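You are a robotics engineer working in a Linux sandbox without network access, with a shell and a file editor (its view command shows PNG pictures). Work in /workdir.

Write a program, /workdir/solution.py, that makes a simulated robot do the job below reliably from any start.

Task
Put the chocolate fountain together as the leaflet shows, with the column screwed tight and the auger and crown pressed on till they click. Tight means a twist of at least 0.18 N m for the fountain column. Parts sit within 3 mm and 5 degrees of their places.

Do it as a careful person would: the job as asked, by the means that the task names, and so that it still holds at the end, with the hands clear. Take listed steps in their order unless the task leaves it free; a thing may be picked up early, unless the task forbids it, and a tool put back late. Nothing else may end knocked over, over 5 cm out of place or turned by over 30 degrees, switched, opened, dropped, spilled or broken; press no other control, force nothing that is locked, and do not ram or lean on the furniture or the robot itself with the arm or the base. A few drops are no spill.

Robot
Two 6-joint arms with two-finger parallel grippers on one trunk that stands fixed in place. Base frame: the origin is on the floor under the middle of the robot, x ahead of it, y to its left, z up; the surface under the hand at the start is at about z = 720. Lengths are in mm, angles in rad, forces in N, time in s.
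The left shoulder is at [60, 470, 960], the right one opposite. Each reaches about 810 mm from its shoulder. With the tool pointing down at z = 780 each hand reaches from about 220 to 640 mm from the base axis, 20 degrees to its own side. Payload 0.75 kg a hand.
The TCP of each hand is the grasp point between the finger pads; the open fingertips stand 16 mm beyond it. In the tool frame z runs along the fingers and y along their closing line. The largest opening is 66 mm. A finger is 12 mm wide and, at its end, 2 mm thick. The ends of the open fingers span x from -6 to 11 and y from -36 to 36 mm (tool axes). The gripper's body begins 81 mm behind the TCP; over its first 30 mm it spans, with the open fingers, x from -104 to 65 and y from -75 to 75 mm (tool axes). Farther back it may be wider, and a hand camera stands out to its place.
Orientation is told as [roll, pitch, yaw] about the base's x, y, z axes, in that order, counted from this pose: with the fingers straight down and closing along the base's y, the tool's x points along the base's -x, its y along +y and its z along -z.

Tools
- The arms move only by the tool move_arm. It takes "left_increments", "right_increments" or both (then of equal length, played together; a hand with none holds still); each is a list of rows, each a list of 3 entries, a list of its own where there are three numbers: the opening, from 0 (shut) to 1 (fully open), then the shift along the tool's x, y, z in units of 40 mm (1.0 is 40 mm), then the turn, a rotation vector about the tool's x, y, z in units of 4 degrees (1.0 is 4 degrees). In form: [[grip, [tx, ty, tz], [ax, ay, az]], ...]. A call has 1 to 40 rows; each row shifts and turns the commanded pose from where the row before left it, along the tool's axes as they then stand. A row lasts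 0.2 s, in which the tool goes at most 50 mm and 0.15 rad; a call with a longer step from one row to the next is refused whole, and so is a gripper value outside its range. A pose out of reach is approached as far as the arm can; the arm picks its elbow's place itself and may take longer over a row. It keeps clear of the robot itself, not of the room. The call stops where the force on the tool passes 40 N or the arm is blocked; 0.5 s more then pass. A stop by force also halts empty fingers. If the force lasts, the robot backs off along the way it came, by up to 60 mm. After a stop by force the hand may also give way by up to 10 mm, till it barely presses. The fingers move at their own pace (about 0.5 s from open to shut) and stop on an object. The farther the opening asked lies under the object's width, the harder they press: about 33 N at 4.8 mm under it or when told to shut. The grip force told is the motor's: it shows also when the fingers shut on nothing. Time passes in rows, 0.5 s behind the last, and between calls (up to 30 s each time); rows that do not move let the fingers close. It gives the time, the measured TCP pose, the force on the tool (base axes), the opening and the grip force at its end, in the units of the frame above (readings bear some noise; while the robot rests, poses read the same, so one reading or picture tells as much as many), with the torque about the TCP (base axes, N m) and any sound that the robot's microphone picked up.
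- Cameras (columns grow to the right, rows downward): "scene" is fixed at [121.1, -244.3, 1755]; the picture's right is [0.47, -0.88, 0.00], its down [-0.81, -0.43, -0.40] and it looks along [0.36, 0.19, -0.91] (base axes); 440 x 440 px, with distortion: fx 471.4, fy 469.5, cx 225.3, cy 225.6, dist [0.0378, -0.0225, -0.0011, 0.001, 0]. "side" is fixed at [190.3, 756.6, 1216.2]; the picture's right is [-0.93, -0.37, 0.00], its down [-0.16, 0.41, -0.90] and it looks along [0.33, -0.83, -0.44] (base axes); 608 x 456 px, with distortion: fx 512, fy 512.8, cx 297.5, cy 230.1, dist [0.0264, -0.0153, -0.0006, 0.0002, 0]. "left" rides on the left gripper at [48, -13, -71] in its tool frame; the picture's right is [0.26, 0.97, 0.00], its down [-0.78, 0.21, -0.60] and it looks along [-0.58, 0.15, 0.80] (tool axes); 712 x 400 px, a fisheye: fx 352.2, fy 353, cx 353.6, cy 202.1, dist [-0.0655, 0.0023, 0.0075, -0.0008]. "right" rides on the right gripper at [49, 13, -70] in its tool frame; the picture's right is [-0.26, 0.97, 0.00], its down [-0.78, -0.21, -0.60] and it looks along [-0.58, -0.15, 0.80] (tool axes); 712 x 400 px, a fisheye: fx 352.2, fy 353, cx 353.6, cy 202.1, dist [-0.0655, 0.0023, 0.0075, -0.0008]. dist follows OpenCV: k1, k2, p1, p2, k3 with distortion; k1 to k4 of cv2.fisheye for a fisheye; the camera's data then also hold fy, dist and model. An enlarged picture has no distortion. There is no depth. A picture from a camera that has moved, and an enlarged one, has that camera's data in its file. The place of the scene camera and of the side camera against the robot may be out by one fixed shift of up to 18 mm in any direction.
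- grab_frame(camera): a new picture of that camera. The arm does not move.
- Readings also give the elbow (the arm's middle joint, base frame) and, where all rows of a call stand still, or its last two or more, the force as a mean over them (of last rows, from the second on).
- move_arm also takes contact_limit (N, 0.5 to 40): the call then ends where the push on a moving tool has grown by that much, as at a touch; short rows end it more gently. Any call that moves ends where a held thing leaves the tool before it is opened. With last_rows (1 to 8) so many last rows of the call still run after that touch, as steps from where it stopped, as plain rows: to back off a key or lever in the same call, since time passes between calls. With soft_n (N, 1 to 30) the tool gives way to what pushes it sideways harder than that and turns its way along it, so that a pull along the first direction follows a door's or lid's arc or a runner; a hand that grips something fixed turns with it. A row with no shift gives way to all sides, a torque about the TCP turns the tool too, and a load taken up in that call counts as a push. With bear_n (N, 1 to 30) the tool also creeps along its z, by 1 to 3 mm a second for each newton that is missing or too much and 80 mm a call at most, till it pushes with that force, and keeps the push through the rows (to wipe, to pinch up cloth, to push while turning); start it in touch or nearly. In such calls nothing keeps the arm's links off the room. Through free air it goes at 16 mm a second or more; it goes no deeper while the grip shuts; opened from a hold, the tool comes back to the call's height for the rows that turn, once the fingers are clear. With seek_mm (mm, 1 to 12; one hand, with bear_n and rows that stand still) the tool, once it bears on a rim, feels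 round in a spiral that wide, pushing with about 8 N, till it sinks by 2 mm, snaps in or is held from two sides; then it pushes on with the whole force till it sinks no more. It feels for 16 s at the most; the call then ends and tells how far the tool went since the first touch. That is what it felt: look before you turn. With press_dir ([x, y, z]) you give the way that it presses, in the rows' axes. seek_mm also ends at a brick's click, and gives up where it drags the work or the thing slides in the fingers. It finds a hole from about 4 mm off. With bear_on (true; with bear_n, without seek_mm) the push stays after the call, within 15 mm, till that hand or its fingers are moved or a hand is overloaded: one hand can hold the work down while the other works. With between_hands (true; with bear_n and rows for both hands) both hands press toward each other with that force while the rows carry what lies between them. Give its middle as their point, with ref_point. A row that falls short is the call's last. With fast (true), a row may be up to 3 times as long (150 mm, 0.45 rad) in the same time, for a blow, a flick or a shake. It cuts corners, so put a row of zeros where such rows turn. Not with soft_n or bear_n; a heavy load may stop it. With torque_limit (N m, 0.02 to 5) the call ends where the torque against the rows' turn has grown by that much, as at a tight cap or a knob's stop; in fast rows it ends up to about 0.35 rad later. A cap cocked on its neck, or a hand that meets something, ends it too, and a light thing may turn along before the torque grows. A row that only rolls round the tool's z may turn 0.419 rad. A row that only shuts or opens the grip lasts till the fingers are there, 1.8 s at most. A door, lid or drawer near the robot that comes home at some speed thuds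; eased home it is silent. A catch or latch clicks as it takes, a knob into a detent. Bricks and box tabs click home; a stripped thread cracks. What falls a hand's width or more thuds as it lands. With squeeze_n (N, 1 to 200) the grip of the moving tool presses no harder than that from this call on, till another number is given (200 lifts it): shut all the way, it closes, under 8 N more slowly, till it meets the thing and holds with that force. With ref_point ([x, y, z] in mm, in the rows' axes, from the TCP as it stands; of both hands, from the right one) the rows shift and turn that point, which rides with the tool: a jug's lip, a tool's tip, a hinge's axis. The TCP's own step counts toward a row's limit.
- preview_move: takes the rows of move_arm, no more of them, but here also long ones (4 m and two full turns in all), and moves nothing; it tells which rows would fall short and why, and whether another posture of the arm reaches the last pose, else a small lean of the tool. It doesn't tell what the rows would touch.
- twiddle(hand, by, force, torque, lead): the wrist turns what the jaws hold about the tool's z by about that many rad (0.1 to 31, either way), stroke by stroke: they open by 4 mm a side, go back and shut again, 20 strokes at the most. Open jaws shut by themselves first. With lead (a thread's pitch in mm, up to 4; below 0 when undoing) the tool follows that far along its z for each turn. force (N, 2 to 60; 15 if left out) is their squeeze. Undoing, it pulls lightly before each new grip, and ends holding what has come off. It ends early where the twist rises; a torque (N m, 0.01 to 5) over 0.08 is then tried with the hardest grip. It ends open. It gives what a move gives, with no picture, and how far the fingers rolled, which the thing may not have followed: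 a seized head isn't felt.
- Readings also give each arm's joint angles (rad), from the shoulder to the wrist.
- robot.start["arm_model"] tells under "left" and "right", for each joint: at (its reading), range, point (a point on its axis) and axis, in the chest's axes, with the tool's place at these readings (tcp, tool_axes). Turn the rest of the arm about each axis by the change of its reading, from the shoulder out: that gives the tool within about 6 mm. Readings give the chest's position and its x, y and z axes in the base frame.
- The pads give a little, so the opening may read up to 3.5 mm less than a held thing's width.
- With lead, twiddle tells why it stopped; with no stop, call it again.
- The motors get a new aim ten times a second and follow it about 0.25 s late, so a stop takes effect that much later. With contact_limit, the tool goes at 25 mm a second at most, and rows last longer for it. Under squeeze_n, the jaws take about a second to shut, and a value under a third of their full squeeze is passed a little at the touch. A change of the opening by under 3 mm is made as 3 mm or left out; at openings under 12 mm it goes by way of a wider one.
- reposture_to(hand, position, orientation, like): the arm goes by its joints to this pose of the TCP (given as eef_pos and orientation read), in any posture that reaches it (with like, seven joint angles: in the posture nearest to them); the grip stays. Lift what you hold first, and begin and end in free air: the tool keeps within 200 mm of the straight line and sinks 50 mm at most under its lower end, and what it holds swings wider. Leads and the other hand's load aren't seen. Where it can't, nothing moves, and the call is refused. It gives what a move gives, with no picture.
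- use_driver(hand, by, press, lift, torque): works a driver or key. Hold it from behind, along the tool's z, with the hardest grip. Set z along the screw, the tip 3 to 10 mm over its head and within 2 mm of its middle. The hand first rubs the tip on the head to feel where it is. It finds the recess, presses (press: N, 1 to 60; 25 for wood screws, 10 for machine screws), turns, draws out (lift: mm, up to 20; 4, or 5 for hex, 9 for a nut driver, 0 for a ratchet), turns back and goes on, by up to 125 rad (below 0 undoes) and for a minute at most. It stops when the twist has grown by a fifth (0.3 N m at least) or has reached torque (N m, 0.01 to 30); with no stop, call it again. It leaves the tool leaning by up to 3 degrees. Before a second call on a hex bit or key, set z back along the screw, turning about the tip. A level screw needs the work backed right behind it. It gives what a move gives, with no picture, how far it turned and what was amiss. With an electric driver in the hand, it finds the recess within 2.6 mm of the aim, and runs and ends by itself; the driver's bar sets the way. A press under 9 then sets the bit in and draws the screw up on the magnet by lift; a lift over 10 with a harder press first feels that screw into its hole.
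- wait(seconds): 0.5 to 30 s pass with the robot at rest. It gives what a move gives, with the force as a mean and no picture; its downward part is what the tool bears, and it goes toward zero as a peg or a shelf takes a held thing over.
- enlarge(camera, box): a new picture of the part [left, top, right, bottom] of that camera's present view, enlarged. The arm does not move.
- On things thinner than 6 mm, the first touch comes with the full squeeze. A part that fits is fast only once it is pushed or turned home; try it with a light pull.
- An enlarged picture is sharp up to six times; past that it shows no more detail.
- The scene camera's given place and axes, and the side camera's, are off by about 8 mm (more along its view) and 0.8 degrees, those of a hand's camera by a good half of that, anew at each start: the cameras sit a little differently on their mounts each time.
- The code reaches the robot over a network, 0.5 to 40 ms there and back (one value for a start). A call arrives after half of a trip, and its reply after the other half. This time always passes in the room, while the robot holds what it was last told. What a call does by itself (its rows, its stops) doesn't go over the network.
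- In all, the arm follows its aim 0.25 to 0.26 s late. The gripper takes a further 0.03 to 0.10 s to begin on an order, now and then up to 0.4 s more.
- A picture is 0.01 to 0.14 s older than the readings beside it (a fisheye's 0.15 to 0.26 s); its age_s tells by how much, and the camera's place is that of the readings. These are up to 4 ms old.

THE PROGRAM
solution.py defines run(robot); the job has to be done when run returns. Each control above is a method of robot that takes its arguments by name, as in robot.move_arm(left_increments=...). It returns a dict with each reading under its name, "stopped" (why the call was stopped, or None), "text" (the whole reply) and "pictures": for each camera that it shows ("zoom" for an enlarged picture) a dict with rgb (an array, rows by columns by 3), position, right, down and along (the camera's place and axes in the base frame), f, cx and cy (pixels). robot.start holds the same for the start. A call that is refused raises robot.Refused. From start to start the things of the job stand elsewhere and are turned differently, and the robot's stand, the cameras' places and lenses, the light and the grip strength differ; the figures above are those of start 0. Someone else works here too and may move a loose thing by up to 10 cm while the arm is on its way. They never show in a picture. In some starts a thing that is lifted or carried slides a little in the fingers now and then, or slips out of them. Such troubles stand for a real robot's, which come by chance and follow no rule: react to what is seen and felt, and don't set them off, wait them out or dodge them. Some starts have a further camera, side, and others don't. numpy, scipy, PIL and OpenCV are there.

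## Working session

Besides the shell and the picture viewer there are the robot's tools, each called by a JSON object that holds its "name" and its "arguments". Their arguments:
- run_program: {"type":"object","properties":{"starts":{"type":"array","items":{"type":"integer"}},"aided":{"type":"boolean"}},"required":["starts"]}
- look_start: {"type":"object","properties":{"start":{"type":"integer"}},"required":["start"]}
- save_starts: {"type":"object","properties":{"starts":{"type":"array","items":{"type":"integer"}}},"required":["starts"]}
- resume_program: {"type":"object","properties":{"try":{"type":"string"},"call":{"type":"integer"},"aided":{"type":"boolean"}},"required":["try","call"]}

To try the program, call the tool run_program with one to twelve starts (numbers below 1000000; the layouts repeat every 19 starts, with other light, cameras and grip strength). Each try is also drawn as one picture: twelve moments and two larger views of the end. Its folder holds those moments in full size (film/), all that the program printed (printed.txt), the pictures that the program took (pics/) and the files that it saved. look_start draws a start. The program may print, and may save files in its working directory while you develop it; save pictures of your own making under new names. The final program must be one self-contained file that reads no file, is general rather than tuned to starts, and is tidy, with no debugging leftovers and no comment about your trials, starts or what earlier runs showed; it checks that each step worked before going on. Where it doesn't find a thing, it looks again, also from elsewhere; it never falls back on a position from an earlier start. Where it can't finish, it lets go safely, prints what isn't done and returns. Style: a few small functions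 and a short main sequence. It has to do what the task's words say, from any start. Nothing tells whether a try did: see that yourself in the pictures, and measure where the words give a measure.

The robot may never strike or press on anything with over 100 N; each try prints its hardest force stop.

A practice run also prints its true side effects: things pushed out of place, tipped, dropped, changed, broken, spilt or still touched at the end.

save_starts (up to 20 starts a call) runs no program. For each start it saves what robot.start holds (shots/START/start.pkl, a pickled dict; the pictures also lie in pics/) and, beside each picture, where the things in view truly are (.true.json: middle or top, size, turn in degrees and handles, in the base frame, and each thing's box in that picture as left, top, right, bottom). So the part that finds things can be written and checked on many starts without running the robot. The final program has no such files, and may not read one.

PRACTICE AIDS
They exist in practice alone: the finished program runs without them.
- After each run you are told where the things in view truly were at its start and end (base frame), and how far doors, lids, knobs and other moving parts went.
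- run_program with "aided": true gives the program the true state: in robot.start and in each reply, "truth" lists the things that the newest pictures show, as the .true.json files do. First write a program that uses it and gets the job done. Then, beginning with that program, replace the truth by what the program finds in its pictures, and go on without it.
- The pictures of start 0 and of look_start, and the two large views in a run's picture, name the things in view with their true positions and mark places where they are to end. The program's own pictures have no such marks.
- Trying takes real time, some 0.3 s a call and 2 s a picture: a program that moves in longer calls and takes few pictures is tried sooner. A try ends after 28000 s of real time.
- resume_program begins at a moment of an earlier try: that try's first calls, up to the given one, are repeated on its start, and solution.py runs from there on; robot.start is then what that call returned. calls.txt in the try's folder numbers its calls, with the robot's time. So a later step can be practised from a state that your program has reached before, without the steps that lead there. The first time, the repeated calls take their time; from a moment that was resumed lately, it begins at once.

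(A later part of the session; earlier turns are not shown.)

```bash
cd /workdir && ls -la . src data runs 2>/dev/null | head -100
```

```text
.:
total 128
drwxr-xr-x 10 agent agent  4096 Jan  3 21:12 .
drwxr-xr-x 22 root  root   4096 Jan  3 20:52 ..
drwxr-xr-x  2 agent agent  4096 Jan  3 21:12 __pycache__
-rw-r--r--  1 agent agent  2339 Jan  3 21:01 cal.py
-rw-r--r--  1 agent agent  1387 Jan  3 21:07 cal2.py
drwxr-xr-x  2 agent agent  4096 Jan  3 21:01 data
-rw-r--r--  1 agent agent   906 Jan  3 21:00 dev.py
-rw-r--r--  1 agent agent  2496 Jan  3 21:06 fing.py
-rw-r--r--  1 agent agent  6661 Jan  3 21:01 geo.py
-rwxr-xr-x  1 agent agent   160 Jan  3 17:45 mk
drwxr-xr-x  2 agent agent  4096 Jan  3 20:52 pics
drwxr-xr-x 12 agent agent  4096 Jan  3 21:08 runs
-rw-r--r--  1 agent agent  1468 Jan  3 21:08 sag.py
drwxr-xr-x 21 agent agent  4096 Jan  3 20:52 shots
-rw-r--r--  1 agent agent 42021 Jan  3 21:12 solution.py
drwxr-xr-x  2 agent agent  4096 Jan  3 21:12 src
drwxr-xr-x  3 agent agent  4096 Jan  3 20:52 start0
-rw-r--r--  1 agent agent  2146 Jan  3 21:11 t_aug.py
-rw-r--r--  1 agent agent   841 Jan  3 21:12 t_guess.py
drwxr-xr-x  2 agent agent  4096 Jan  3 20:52 tmp

data:
total 47472
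drwxr-xr-x  2 agent agent     4096 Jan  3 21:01 .
drwxr-xr-x 10 agent agent     4096 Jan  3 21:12 ..
-rw-r--r--  1 agent agent 11131937 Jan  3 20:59 cal0.pkl
-rw-r--r--  1 agent agent 11484050 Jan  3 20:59 cal13.pkl
-rw-r--r--  1 agent agent 13182180 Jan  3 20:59 cal2.pkl
-rw-r--r--  1 agent agent 12228659 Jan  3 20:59 cal8.pkl
-rw-r--r--  1 agent agent   562693 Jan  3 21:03 calres.pkl
-rw-r--r--  1 agent agent     2739 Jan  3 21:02 prof.pkl

runs:
total 48
drwxr-xr-x 12 agent agent 4096 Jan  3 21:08 .
drwxr-xr-x 10 agent agent 4096 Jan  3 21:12 ..
drwxr-xr-x  2 agent agent 4096 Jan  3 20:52 003_start8
drwxr-xr-x  2 agent agent 4096 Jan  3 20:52 004_start8
drwxr-xr-x  2 agent agent 4096 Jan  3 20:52 005_start10
drwxr-xr-x  2 agent agent 4096 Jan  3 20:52 005_start8
drwxr-xr-x  4 agent agent 4096 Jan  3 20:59 006_start0
drwxr-xr-x  4 agent agent 4096 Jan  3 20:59 006_start13
drwxr-xr-x  4 agent agent 4096 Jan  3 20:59 006_start2
drwxr-xr-x  4 agent agent 4096 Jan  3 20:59 006_start8
drwxr-xr-x  4 agent agent 4096 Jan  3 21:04 007_start8
drwxr-xr-x  4 agent agent 4096 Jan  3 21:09 008_start8

src:
total 88
drwxr-xr-x  2 agent agent  4096 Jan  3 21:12 .
drwxr-xr-x 10 agent agent  4096 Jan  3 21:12 ..
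-rw-r--r--  1 agent agent  2186 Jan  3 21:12 dbg.py
-rw-r--r--  1 agent agent  1894 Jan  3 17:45 e1.py
-rw-r--r--  1 agent agent  2078 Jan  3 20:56 e2.py
-rw-r--r--  1 agent agent   824 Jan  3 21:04 e3.py
-rw-r--r--  1 agent agent  1405 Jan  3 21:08 e4.py
-rw-r--r--  1 agent agent   957 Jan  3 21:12 e5.py
-rw-r--r--  1 agent agent  3109 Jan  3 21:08 kin0.py
-rw-r--r--  1 agent agent  8256 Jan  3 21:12 p1_geometry.py
-rw-r--r--  1 agent agent  8685 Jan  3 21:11 p2_vision.py
-rw-r--r--  1 agent agent  9051 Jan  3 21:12 p3_arm.py
-rw-r--r--  1 agent agent 12874 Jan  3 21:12 p4_bench.py
```

```bash
cd /workdir && cat src/p1_geometry.py src/p2_vision.py
```

```text
"""Assemble the chocolate fountain: basin, auger, column, three tiers and crown, in that order.

The parts are found by fitting their outlines to the scene camera's pictures. Each arm is then
calibrated against them with its hand camera, which also guides every grasp and every fit.
Lengths are in mm, angles in rad, and poses are 4 x 4 matrices (or stacks of them).
"""
import cv2
import numpy as np
from numpy.linalg import inv, norm
from scipy.linalg import block_diag
from scipy.spatial import cKDTree
from scipy.spatial.transform import Rotation

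TABLE = 720.0
DEG = np.pi / 180


class Mishap(Exception):
    """A step did not go as planned; it may be tried again after a fresh look."""


# ---------------------------------------------------------------- geometry

def twist(x):
    """The pose made of the shift x[:3] and the rotation vector x[3:]."""
    x = np.asarray(x, float)
    pose = np.zeros(x.shape[:-1] + (4, 4))
    turns = Rotation.from_rotvec(x[..., 3:].reshape(-1, 3)).as_matrix()
    pose[..., :3, :3] = turns.reshape(x.shape[:-1] + (3, 3))
    pose[..., :3, 3] = x[..., :3]
    pose[..., 3, 3] = 1
    return pose


def vector(*parts):
    return np.stack(np.broadcast_arrays(*parts), -1).astype(float)


def shift(x=0, y=0, z=0):
    return twist(vector(x, y, z, 0, 0, 0))


def turn(x=0, y=0, z=0):
    return twist(vector(0, 0, 0, x, y, z))


def apply(pose, points):
    return points @ np.swapaxes(pose[..., :3, :3], -1, -2) + pose[..., None, :3, 3]


def nudged(pose, x, pivot):
    """The pose moved by the twist x about a pivot, along the axes of its parent frame."""
    return shift(*pivot) @ twist(x) @ shift(*-pivot) @ pose


def lean(pose):
    """The angle between a pose's z axis and the vertical."""
    return np.arccos(np.clip(pose[..., 2, 2], -1, 1))


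def unit(v):
    return v / (norm(v, axis=-1, keepdims=True) + 1e-12)


def around(count):
    return np.arange(count) * 2 * np.pi / count


def circle(radius, height, angles):
    return vector(radius * np.cos(angles), radius * np.sin(angles), height)


def segment(a, b, count):
    """Points and tangents along a straight edge."""
    a, b = np.asarray(a, float), np.asarray(b, float)
    return a + np.linspace(.1, .9, count)[:, None] * (b - a), np.tile(unit(b - a), (count, 1))


def joined(edges):
    return tuple(np.vstack(part) for part in zip(*edges))


# ---------------------------------------------------------------- shapes

class Shape:
    """A turned part. Its section is a list of (radius, height, marks): 'o' marks a corner that
    shows as a circle, '|' the start of a face whose contour shows, '*' a point of its colour."""

    def __init__(self, colour, section):
        self.colour, self.section = colour, section
        self.corners = np.array([corner[:2] for corner in section], float)
        self.radius, self.height = self.corners.max(0)
        middles = (self.corners + np.roll(self.corners, -1, 0)) / 2
        self.skin = np.vstack([circle(*middle, around(12))
                               for middle, corner in zip(middles, section) if '*' in corner[2]])

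    def middle(self, pose):
        return pose[..., :3, 3] + pose[..., :3, 2] * self.height / 2

    def hides(self, points, eye):
        """Which points this part hides from the eye (both in its own frame)."""
        radius, height = self.corners.T
        rise = np.roll(height, -1) - height
        rise[rise == 0] = .02
        slope = (np.roll(radius, -1) - radius) / rise
        ray, length = unit(eye - points), norm(eye - points, axis=1, keepdims=True)
        start, growth = radius + slope * (points[:, 2:] - height), slope * ray[:, 2:]
        a = (ray[:, :2] ** 2).sum(1, keepdims=True) - growth ** 2
        b = (points[:, :2] * ray[:, :2]).sum(1, keepdims=True) - start * growth
        c = (points[:, :2] ** 2).sum(1, keepdims=True) - start ** 2
        with np.errstate(all='ignore'):
            hit = (-b + np.multiply.outer([1, -1], np.sqrt(b * b - a * c))) / a
            share = (points[:, 2:] + hit * ray[:, 2:] - height) / rise
        return ((hit > .7) & (hit < length) & (share >= 0) & (share <= 1)).any((0, 2))

    def outline(self, eye):
        """Points and tangents of the edges that show from the eye."""
        edges = []
        for (r, z, marks), (r2, z2) in zip(self.section, np.roll(self.corners, -1, 0)):
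            if 'o' in marks:
                angles = around(int(np.clip(2.5 * r, 10, 120)))
                edges.append((circle(r, z, angles), circle(1, 0, angles + np.pi / 2)))
            if '|' in marks:
                graze = (r + (r2 - r) / (z2 - z) * (eye[2] - z)) / (norm(eye[:2]) + 1e-9)
                for side in (1, -1) if abs(graze) < 1 else ():
                    angle = np.arctan2(eye[1], eye[0]) + side * np.arccos(graze)
                    edges.append(segment(circle(r, z, angle), circle(r2, z2, angle),
                                         2 + int(abs(z2 - z) / 2)))
        points, tangents = joined(edges)
        seen = ~self.hides(points, eye)
        return points[seen], tangents[seen]


class Auger(Shape):
    """From afar a plain rod; from near by the edges of its spiral show."""
    PITCH, FLIGHT, SOCKET, SPIRAL_END = 12.5, 2.0, 18.5, 103.0

    def outline(self, eye):
        points, tangents = super().outline(eye)
        if norm(eye) > 600:
            return points, tangents
        low = points[:, 2] < self.SOCKET
        edges = [(points[low], tangents[low])]
        heights = np.arange(self.SOCKET + 2, self.SPIRAL_END, .7)
        angles = 2 * np.pi * heights / self.PITCH
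        near = np.cos(angles - np.arctan2(eye[1], eye[0])) > -.1
        along = unit(circle(self.radius, self.PITCH / 2 / np.pi, angles[near] + np.pi / 2))
        for face in (0, self.FLIGHT):
            edges.append((circle(self.radius, heights[near] + face, angles[near]), along))
        return joined(edges)


class Fingers:
    """The two fingers as the hand camera sees them, in the tool frame."""

    def __init__(self, opening):
        self.half = opening / 2 - .15

    def corners(self, side, back):
        """A finger's far inner and near outer corner, so far back from its tip."""
        return ([-1.87 - .356 * back, side * (self.half + .099 * back), 16 - back],
                [7.87 + .199 * back, side * (self.half + 2.15 + .443 * back), 16 - back])

    def outline(self, eye):
        edges = []
        for side in (1, -1):
            tip, root = self.corners(side, 0), self.corners(side, 30)
            edges += [segment(tip[0], [7.87, side * self.half, 16], 14),
                      segment(tip[0], root[0], 25), segment(tip[1], root[1], 25)]
        return joined(edges)

    def hull(self, side):
        knuckle = [[34, side * (self.half + wide), -45] for wide in (6, 32)]
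        return np.array([*self.corners(side, 0), *self.corners(side, 95), *knuckle])


def tier(rim, bore):
    return Shape('white', [(rim - 2, 0, ''), (rim, 0, ''), (rim, 2, 'o|*'), (bore + 4, 18, 'o|'),
                           (bore + 4, 31, 'o'), (bore, 31, 'o'), (bore + .2, 13.8, 'o')])


SHAPES = {
    'base': Shape('red', [
        (0, 0, ''), (74, 0, ''), (73.4, 8, '|'), (67.2, 53, '*'), (63, 57.5, ''), (60, 57.5, ''),
        (60, 60, 'o'), (13.8, 60, 'o|'), (13.8, 74, ''), (12.4, 76, 'o'), (3.9, 76, '|'),
        (3.9, 87, ''), (2, 90, 'o'), (0, 90, '')]),
    'basin': Shape('white', [
        (14.6, 0, ''), (67, 0, 'o|'), (84, 35.8, 'o'), (81, 35.8, '*'), (65, 3.6, '*'),
        (14.6, 3.6, 'o')]),
    'auger': Auger('white', [
        (4.3, 0, ''), (10.4, 0, 'o|'), (10.5, 104, 'o'), (4, 104, '*'), (2, 112, ''),
        (0, 112, '*'), (0, 60, '*'), (0, 15, '*'), (4.3, 15, '')]),
    'column': Shape('brown', [
        (18, 0, 'o'), (23.8, .5, 'o|'), (24, 47.8, 'o'), (21, 48, '|'), (21, 75.9, 'o'),
        (18, 76, '|'), (18, 102, 'o'), (15, 102, '|'), (14.9, 132, 'o'), (11.8, 132, 'o*'),
        (12, 90, '*'), (12, 50, '*'), (14, 5, '')]),
    'large tier': tier(61, 21.5),
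    'middle tier': tier(49, 18.5),
    'small tier': tier(38, 15.5),
    'crown': Shape('brown', [
        (15.5, 0, ''), (18.6, 0, 'o|'), (18.6, 10, '|*'), (25.4, 16, 'o|'), (25.4, 24.1, 'o'),
        (22.7, 24.1, 'o*'), (12.1, 9.4, 'o'), (12.1, 8, ''), (15.5, 8, '')]),
}
# ---------------------------------------------------------------- pictures

def camera_pose(data):
    pose = shift(*data['position'])
    axes = np.column_stack([data['right'], data['down'], data['along']])
    pose[:3, :3] = Rotation.from_matrix(axes).as_matrix()
    return pose


def sample(image, pixels):
    """The image's values at a 2-D array of pixel places; zero outside it."""
    return cv2.remap(image, np.float32(pixels), None, cv2.INTER_LINEAR)


class Picture:
    """An enlarged, undistorted picture of some points, which are given in the camera's frame."""

    def __init__(self, robot, camera, points):
        self.load(robot.enlarge(camera=camera, box=self.box(robot.start['pictures'][camera], points))
                  ['pictures']['zoom'])

    @staticmethod
    def box(lens, points):
        flat = points[:, :2] / np.maximum(points[:, 2:], 1)
        flat = np.clip([flat.min(0), flat.max(0)], -1.25, 1.25)
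        if lens['model'] == 'fisheye':
            angle = np.arctan(norm(abs(flat).max(0)))
            flat *= angle * np.polyval([*lens['dist'][::-1], 1], angle ** 2) / np.tan(angle)
        size = np.array(lens['rgb'].shape[1::-1])
        low, high = flat * lens['f'] + [lens['cx'], lens['cy']]
        low = np.clip(low, 0, size - 40)
        return [int(v) for v in (*low, *np.clip(high, low + 40, size))]

    def load(self, data):
        self.rgb, self.focal, self.centre = data['rgb'], data['f'], np.array([data['cx'], data['cy']])
        self.lab = cv2.GaussianBlur(cv2.cvtColor(np.float32(self.rgb / 255), cv2.COLOR_RGB2Lab), (0, 0), 1)
        self.open = np.ones(self.rgb.shape[:2], np.float32)
        gx, gy = cv2.Sobel(self.lab, -1, 1, 0) / 8, cv2.Sobel(self.lab, -1, 0, 1) / 8
        xx, xy, yy = (gx * gx).sum(2), (gx * gy).sum(2), (gy * gy).sum(2)
        self.faint = max(.5, 2.2 * np.sqrt(np.percentile(xx + yy, 40)))
        self.grain = np.dstack([xx - yy, 2 * xy]) / np.float32(xx + yy + 4 * self.faint ** 2)[..., None]

    def project(self, points):
        return points[..., :2] / np.maximum(points[..., 2:], 1) * self.focal + self.centre

    def cover(self, points):
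        """Leave out what lies behind the convex body with these corners."""
        hull = cv2.convexHull(np.int32(self.project(points)))
        cv2.fillConvexPoly(self.open, hull, 0)
        cv2.polylines(self.open, [hull], True, 0, 9)

    def colour(self, name):
        """Where the picture has the colour of that kind of part, or of the table."""
        r, g, b = np.moveaxis(cv2.GaussianBlur(np.float32(self.rgb), (0, 0), .7) + 1, 2, 0)
        return np.float32({'white': (b > .6 * r) & (g > .78 * r) & (g > 90),
                           'red': (g < .48 * r) & (r > 60),
                           'brown': (g < .68 * r) & (r < 150) & (r > 20),
                           'table': (g > .6 * r) & (b < .75 * g) & (r > 100)}[name])

    def edges(self, pose, points, tangents):
        """Where outline points fall in the picture, and their normals there."""
        pixels = self.project(apply(pose, points))
        ahead = self.project(apply(pose, points + .1 * tangents)) - pixels
        return pixels, unit(ahead)[..., ::-1] * [1, -1]

    def smoothed(self, blur):
        return cv2.GaussianBlur(self.grain * self.open[..., None], (0, 0), blur)

    def agreement(self, grain, poses, points, tangents):
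        """For each pose and point, how well the picture's edges run along the outline."""
        pixels, normals = self.edges(poses, points, tangents)
        nx, ny = np.moveaxis(normals, -1, 0)
        return (sample(grain, pixels) * vector(nx * nx - ny * ny, 2 * nx * ny)).sum(-1)

    def nearest_edges(self, pixels, normals, reach):
        """How far along each normal the likeliest edge lies, and whether there is one."""
        steps = np.arange(-2 * reach - .75, 2 * reach + .8, .125)
        rays = pixels[:, None] + steps[:, None] * normals[:, None]
        aside = normals[:, None, ::-1] * [2, -2]
        values = sum(sample(self.lab, rays + k * aside) for k in (-1, 0, 1)) / 3
        slope, steps = norm(values[:, 12:] - values[:, :-12], axis=2) / 1.5, steps[7:-7]
        peaks = slope[:, 1:-1] * ((slope[:, 1:-1] >= slope[:, 2:]) & (slope[:, 1:-1] > slope[:, :-2])
                                  & (slope[:, 1:-1] > self.faint))
        worth = np.sqrt(peaks) * np.exp(-(steps / reach) ** 2 / 2)
        return steps[worth.argmax(1)], worth.max(1) > 0


def outlines(things, others=()):
    """The outline of each (shape, pose in the camera's frame), less what the rest hide."""
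    result = []
    for shape, pose in things:
        points, tangents = shape.outline(inv(pose)[:3, 3])
        seen = np.ones(len(points), bool)
        for other, place in (*things, *others):
            if other is not shape:
                seen &= ~other.hides(apply(inv(place) @ pose, points), inv(place)[:3, 3])
        result.append((points[seen], tangents[seen]))
    return result


def search(picture, scene, count, others):
    """Rough fits, best first: a cloud of guesses is bred toward those that match the edges."""
    random = np.random.default_rng(0)
    guesses = random.normal(size=(3000, count)) * random.uniform(.2, 1.4, (3000, 1))
    best = np.zeros((1, count))
    for blur in (7, 5, 3.5, 2.5, 1.7, 1.2):
        grain, score = picture.smoothed(blur), 0
        edges = outlines(scene(best[0]), others)
        stride = 1 + sum(len(points) for points, _ in edges) // 250
        for (_, poses), (points, tangents) in zip(scene(guesses), edges):
            if len(points):
                score += picture.agreement(grain, poses, points[::stride], tangents[::stride]).sum(1)
        best = guesses[np.argsort((guesses ** 2).sum(1) / blur / 2 - score)[:30]]
        pairs = best[random.integers(30, size=(3, 800))]
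        guesses = np.vstack([best, pairs[0] + (pairs[1] - pairs[2]) * random.uniform(0, .7, (800, 1))
                             + random.normal(size=(800, count)) * .01 * blur])
    return best


def refine(picture, scene, x, others):
    """Gauss-Newton on the distances from the outlines to the picture's edges."""
    prior = np.eye(len(x))
    for reach in (4, 3, 2, 2, 1.3, 1.3, 1):
        slopes, gaps, shown = [np.zeros((0, len(x)))], [np.zeros(0)], 0
        for (_, poses), edge in zip(scene(x + np.vstack([0 * x, 1e-3 * prior])), outlines(scene(x), others)):
            if len(edge[0]):
                pixels, normals = picture.edges(poses, *edge)
                gap, found = picture.nearest_edges(pixels[0], normals[0], reach)
                visible = sample(picture.open, pixels[:1])[0] > .99
                slopes.append(((pixels[1:] - pixels[0]) * normals[0]).sum(2).T[found & visible] / 1e-3)
                gaps.append(gap[found & visible])
                shown += visible.sum()
        slopes, gaps, step = np.vstack(slopes), np.concatenate(gaps), 0 * x
        for _ in range(5):
            weighted = slopes.T / (1 + ((gaps - slopes @ step) / (.5 * reach)) ** 2) / 2 ** 2
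            spread = inv(weighted @ slopes + prior)
            step = spread @ (weighted @ gaps - x)
        x = x + step
    return x, spread, (abs(gaps - slopes @ step) < 1).sum() / max(shown, 50)


def fit(picture, scene, mean, covariance, others=()):
    """Fit the numbers x for which scene(x), a list of (shape, pose in the camera's frame), matches
    the picture. Gives x, its covariance and the share of the visible outline that was matched."""
    root = np.linalg.cholesky(covariance)

    def whitened(x):
        return scene(mean + x @ root.T)

    starts = [0 * mean, *search(picture, whitened, len(mean), others)[[0, 12]]]
    x, spread, match = max((refine(picture, whitened, x, others) for x in starts),
                           key=lambda result: result[2] - .004 * result[0] @ result[0])
    return mean + root @ x, root @ spread @ root.T, match


def fit_pose(picture, camera, parts, pose, pivot, doubt, others=()):
    """Fit the pose of a rigid group of (shape, pose in the group), with the doubt (6 numbers)
    about a pivot. The camera's pose, the pivot and the others are in the pose's parent frame."""
    view = inv(camera)
    x, _, match = fit(picture, lambda x: [(shape, view @ nudged(pose, x, pivot) @ place) for shape, place in parts],
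                      np.zeros(6), np.diag(np.square(doubt)), [(shape, view @ place) for shape, place in others])
    return nudged(pose, x, pivot), match


def cage(shape, pose, margin):
    """Points that enclose a part with a margin."""
    return apply(pose, np.vstack([circle(shape.radius + margin, z, around(12))
                                  for z in (-margin / 2, shape.height + margin / 2)]))
```

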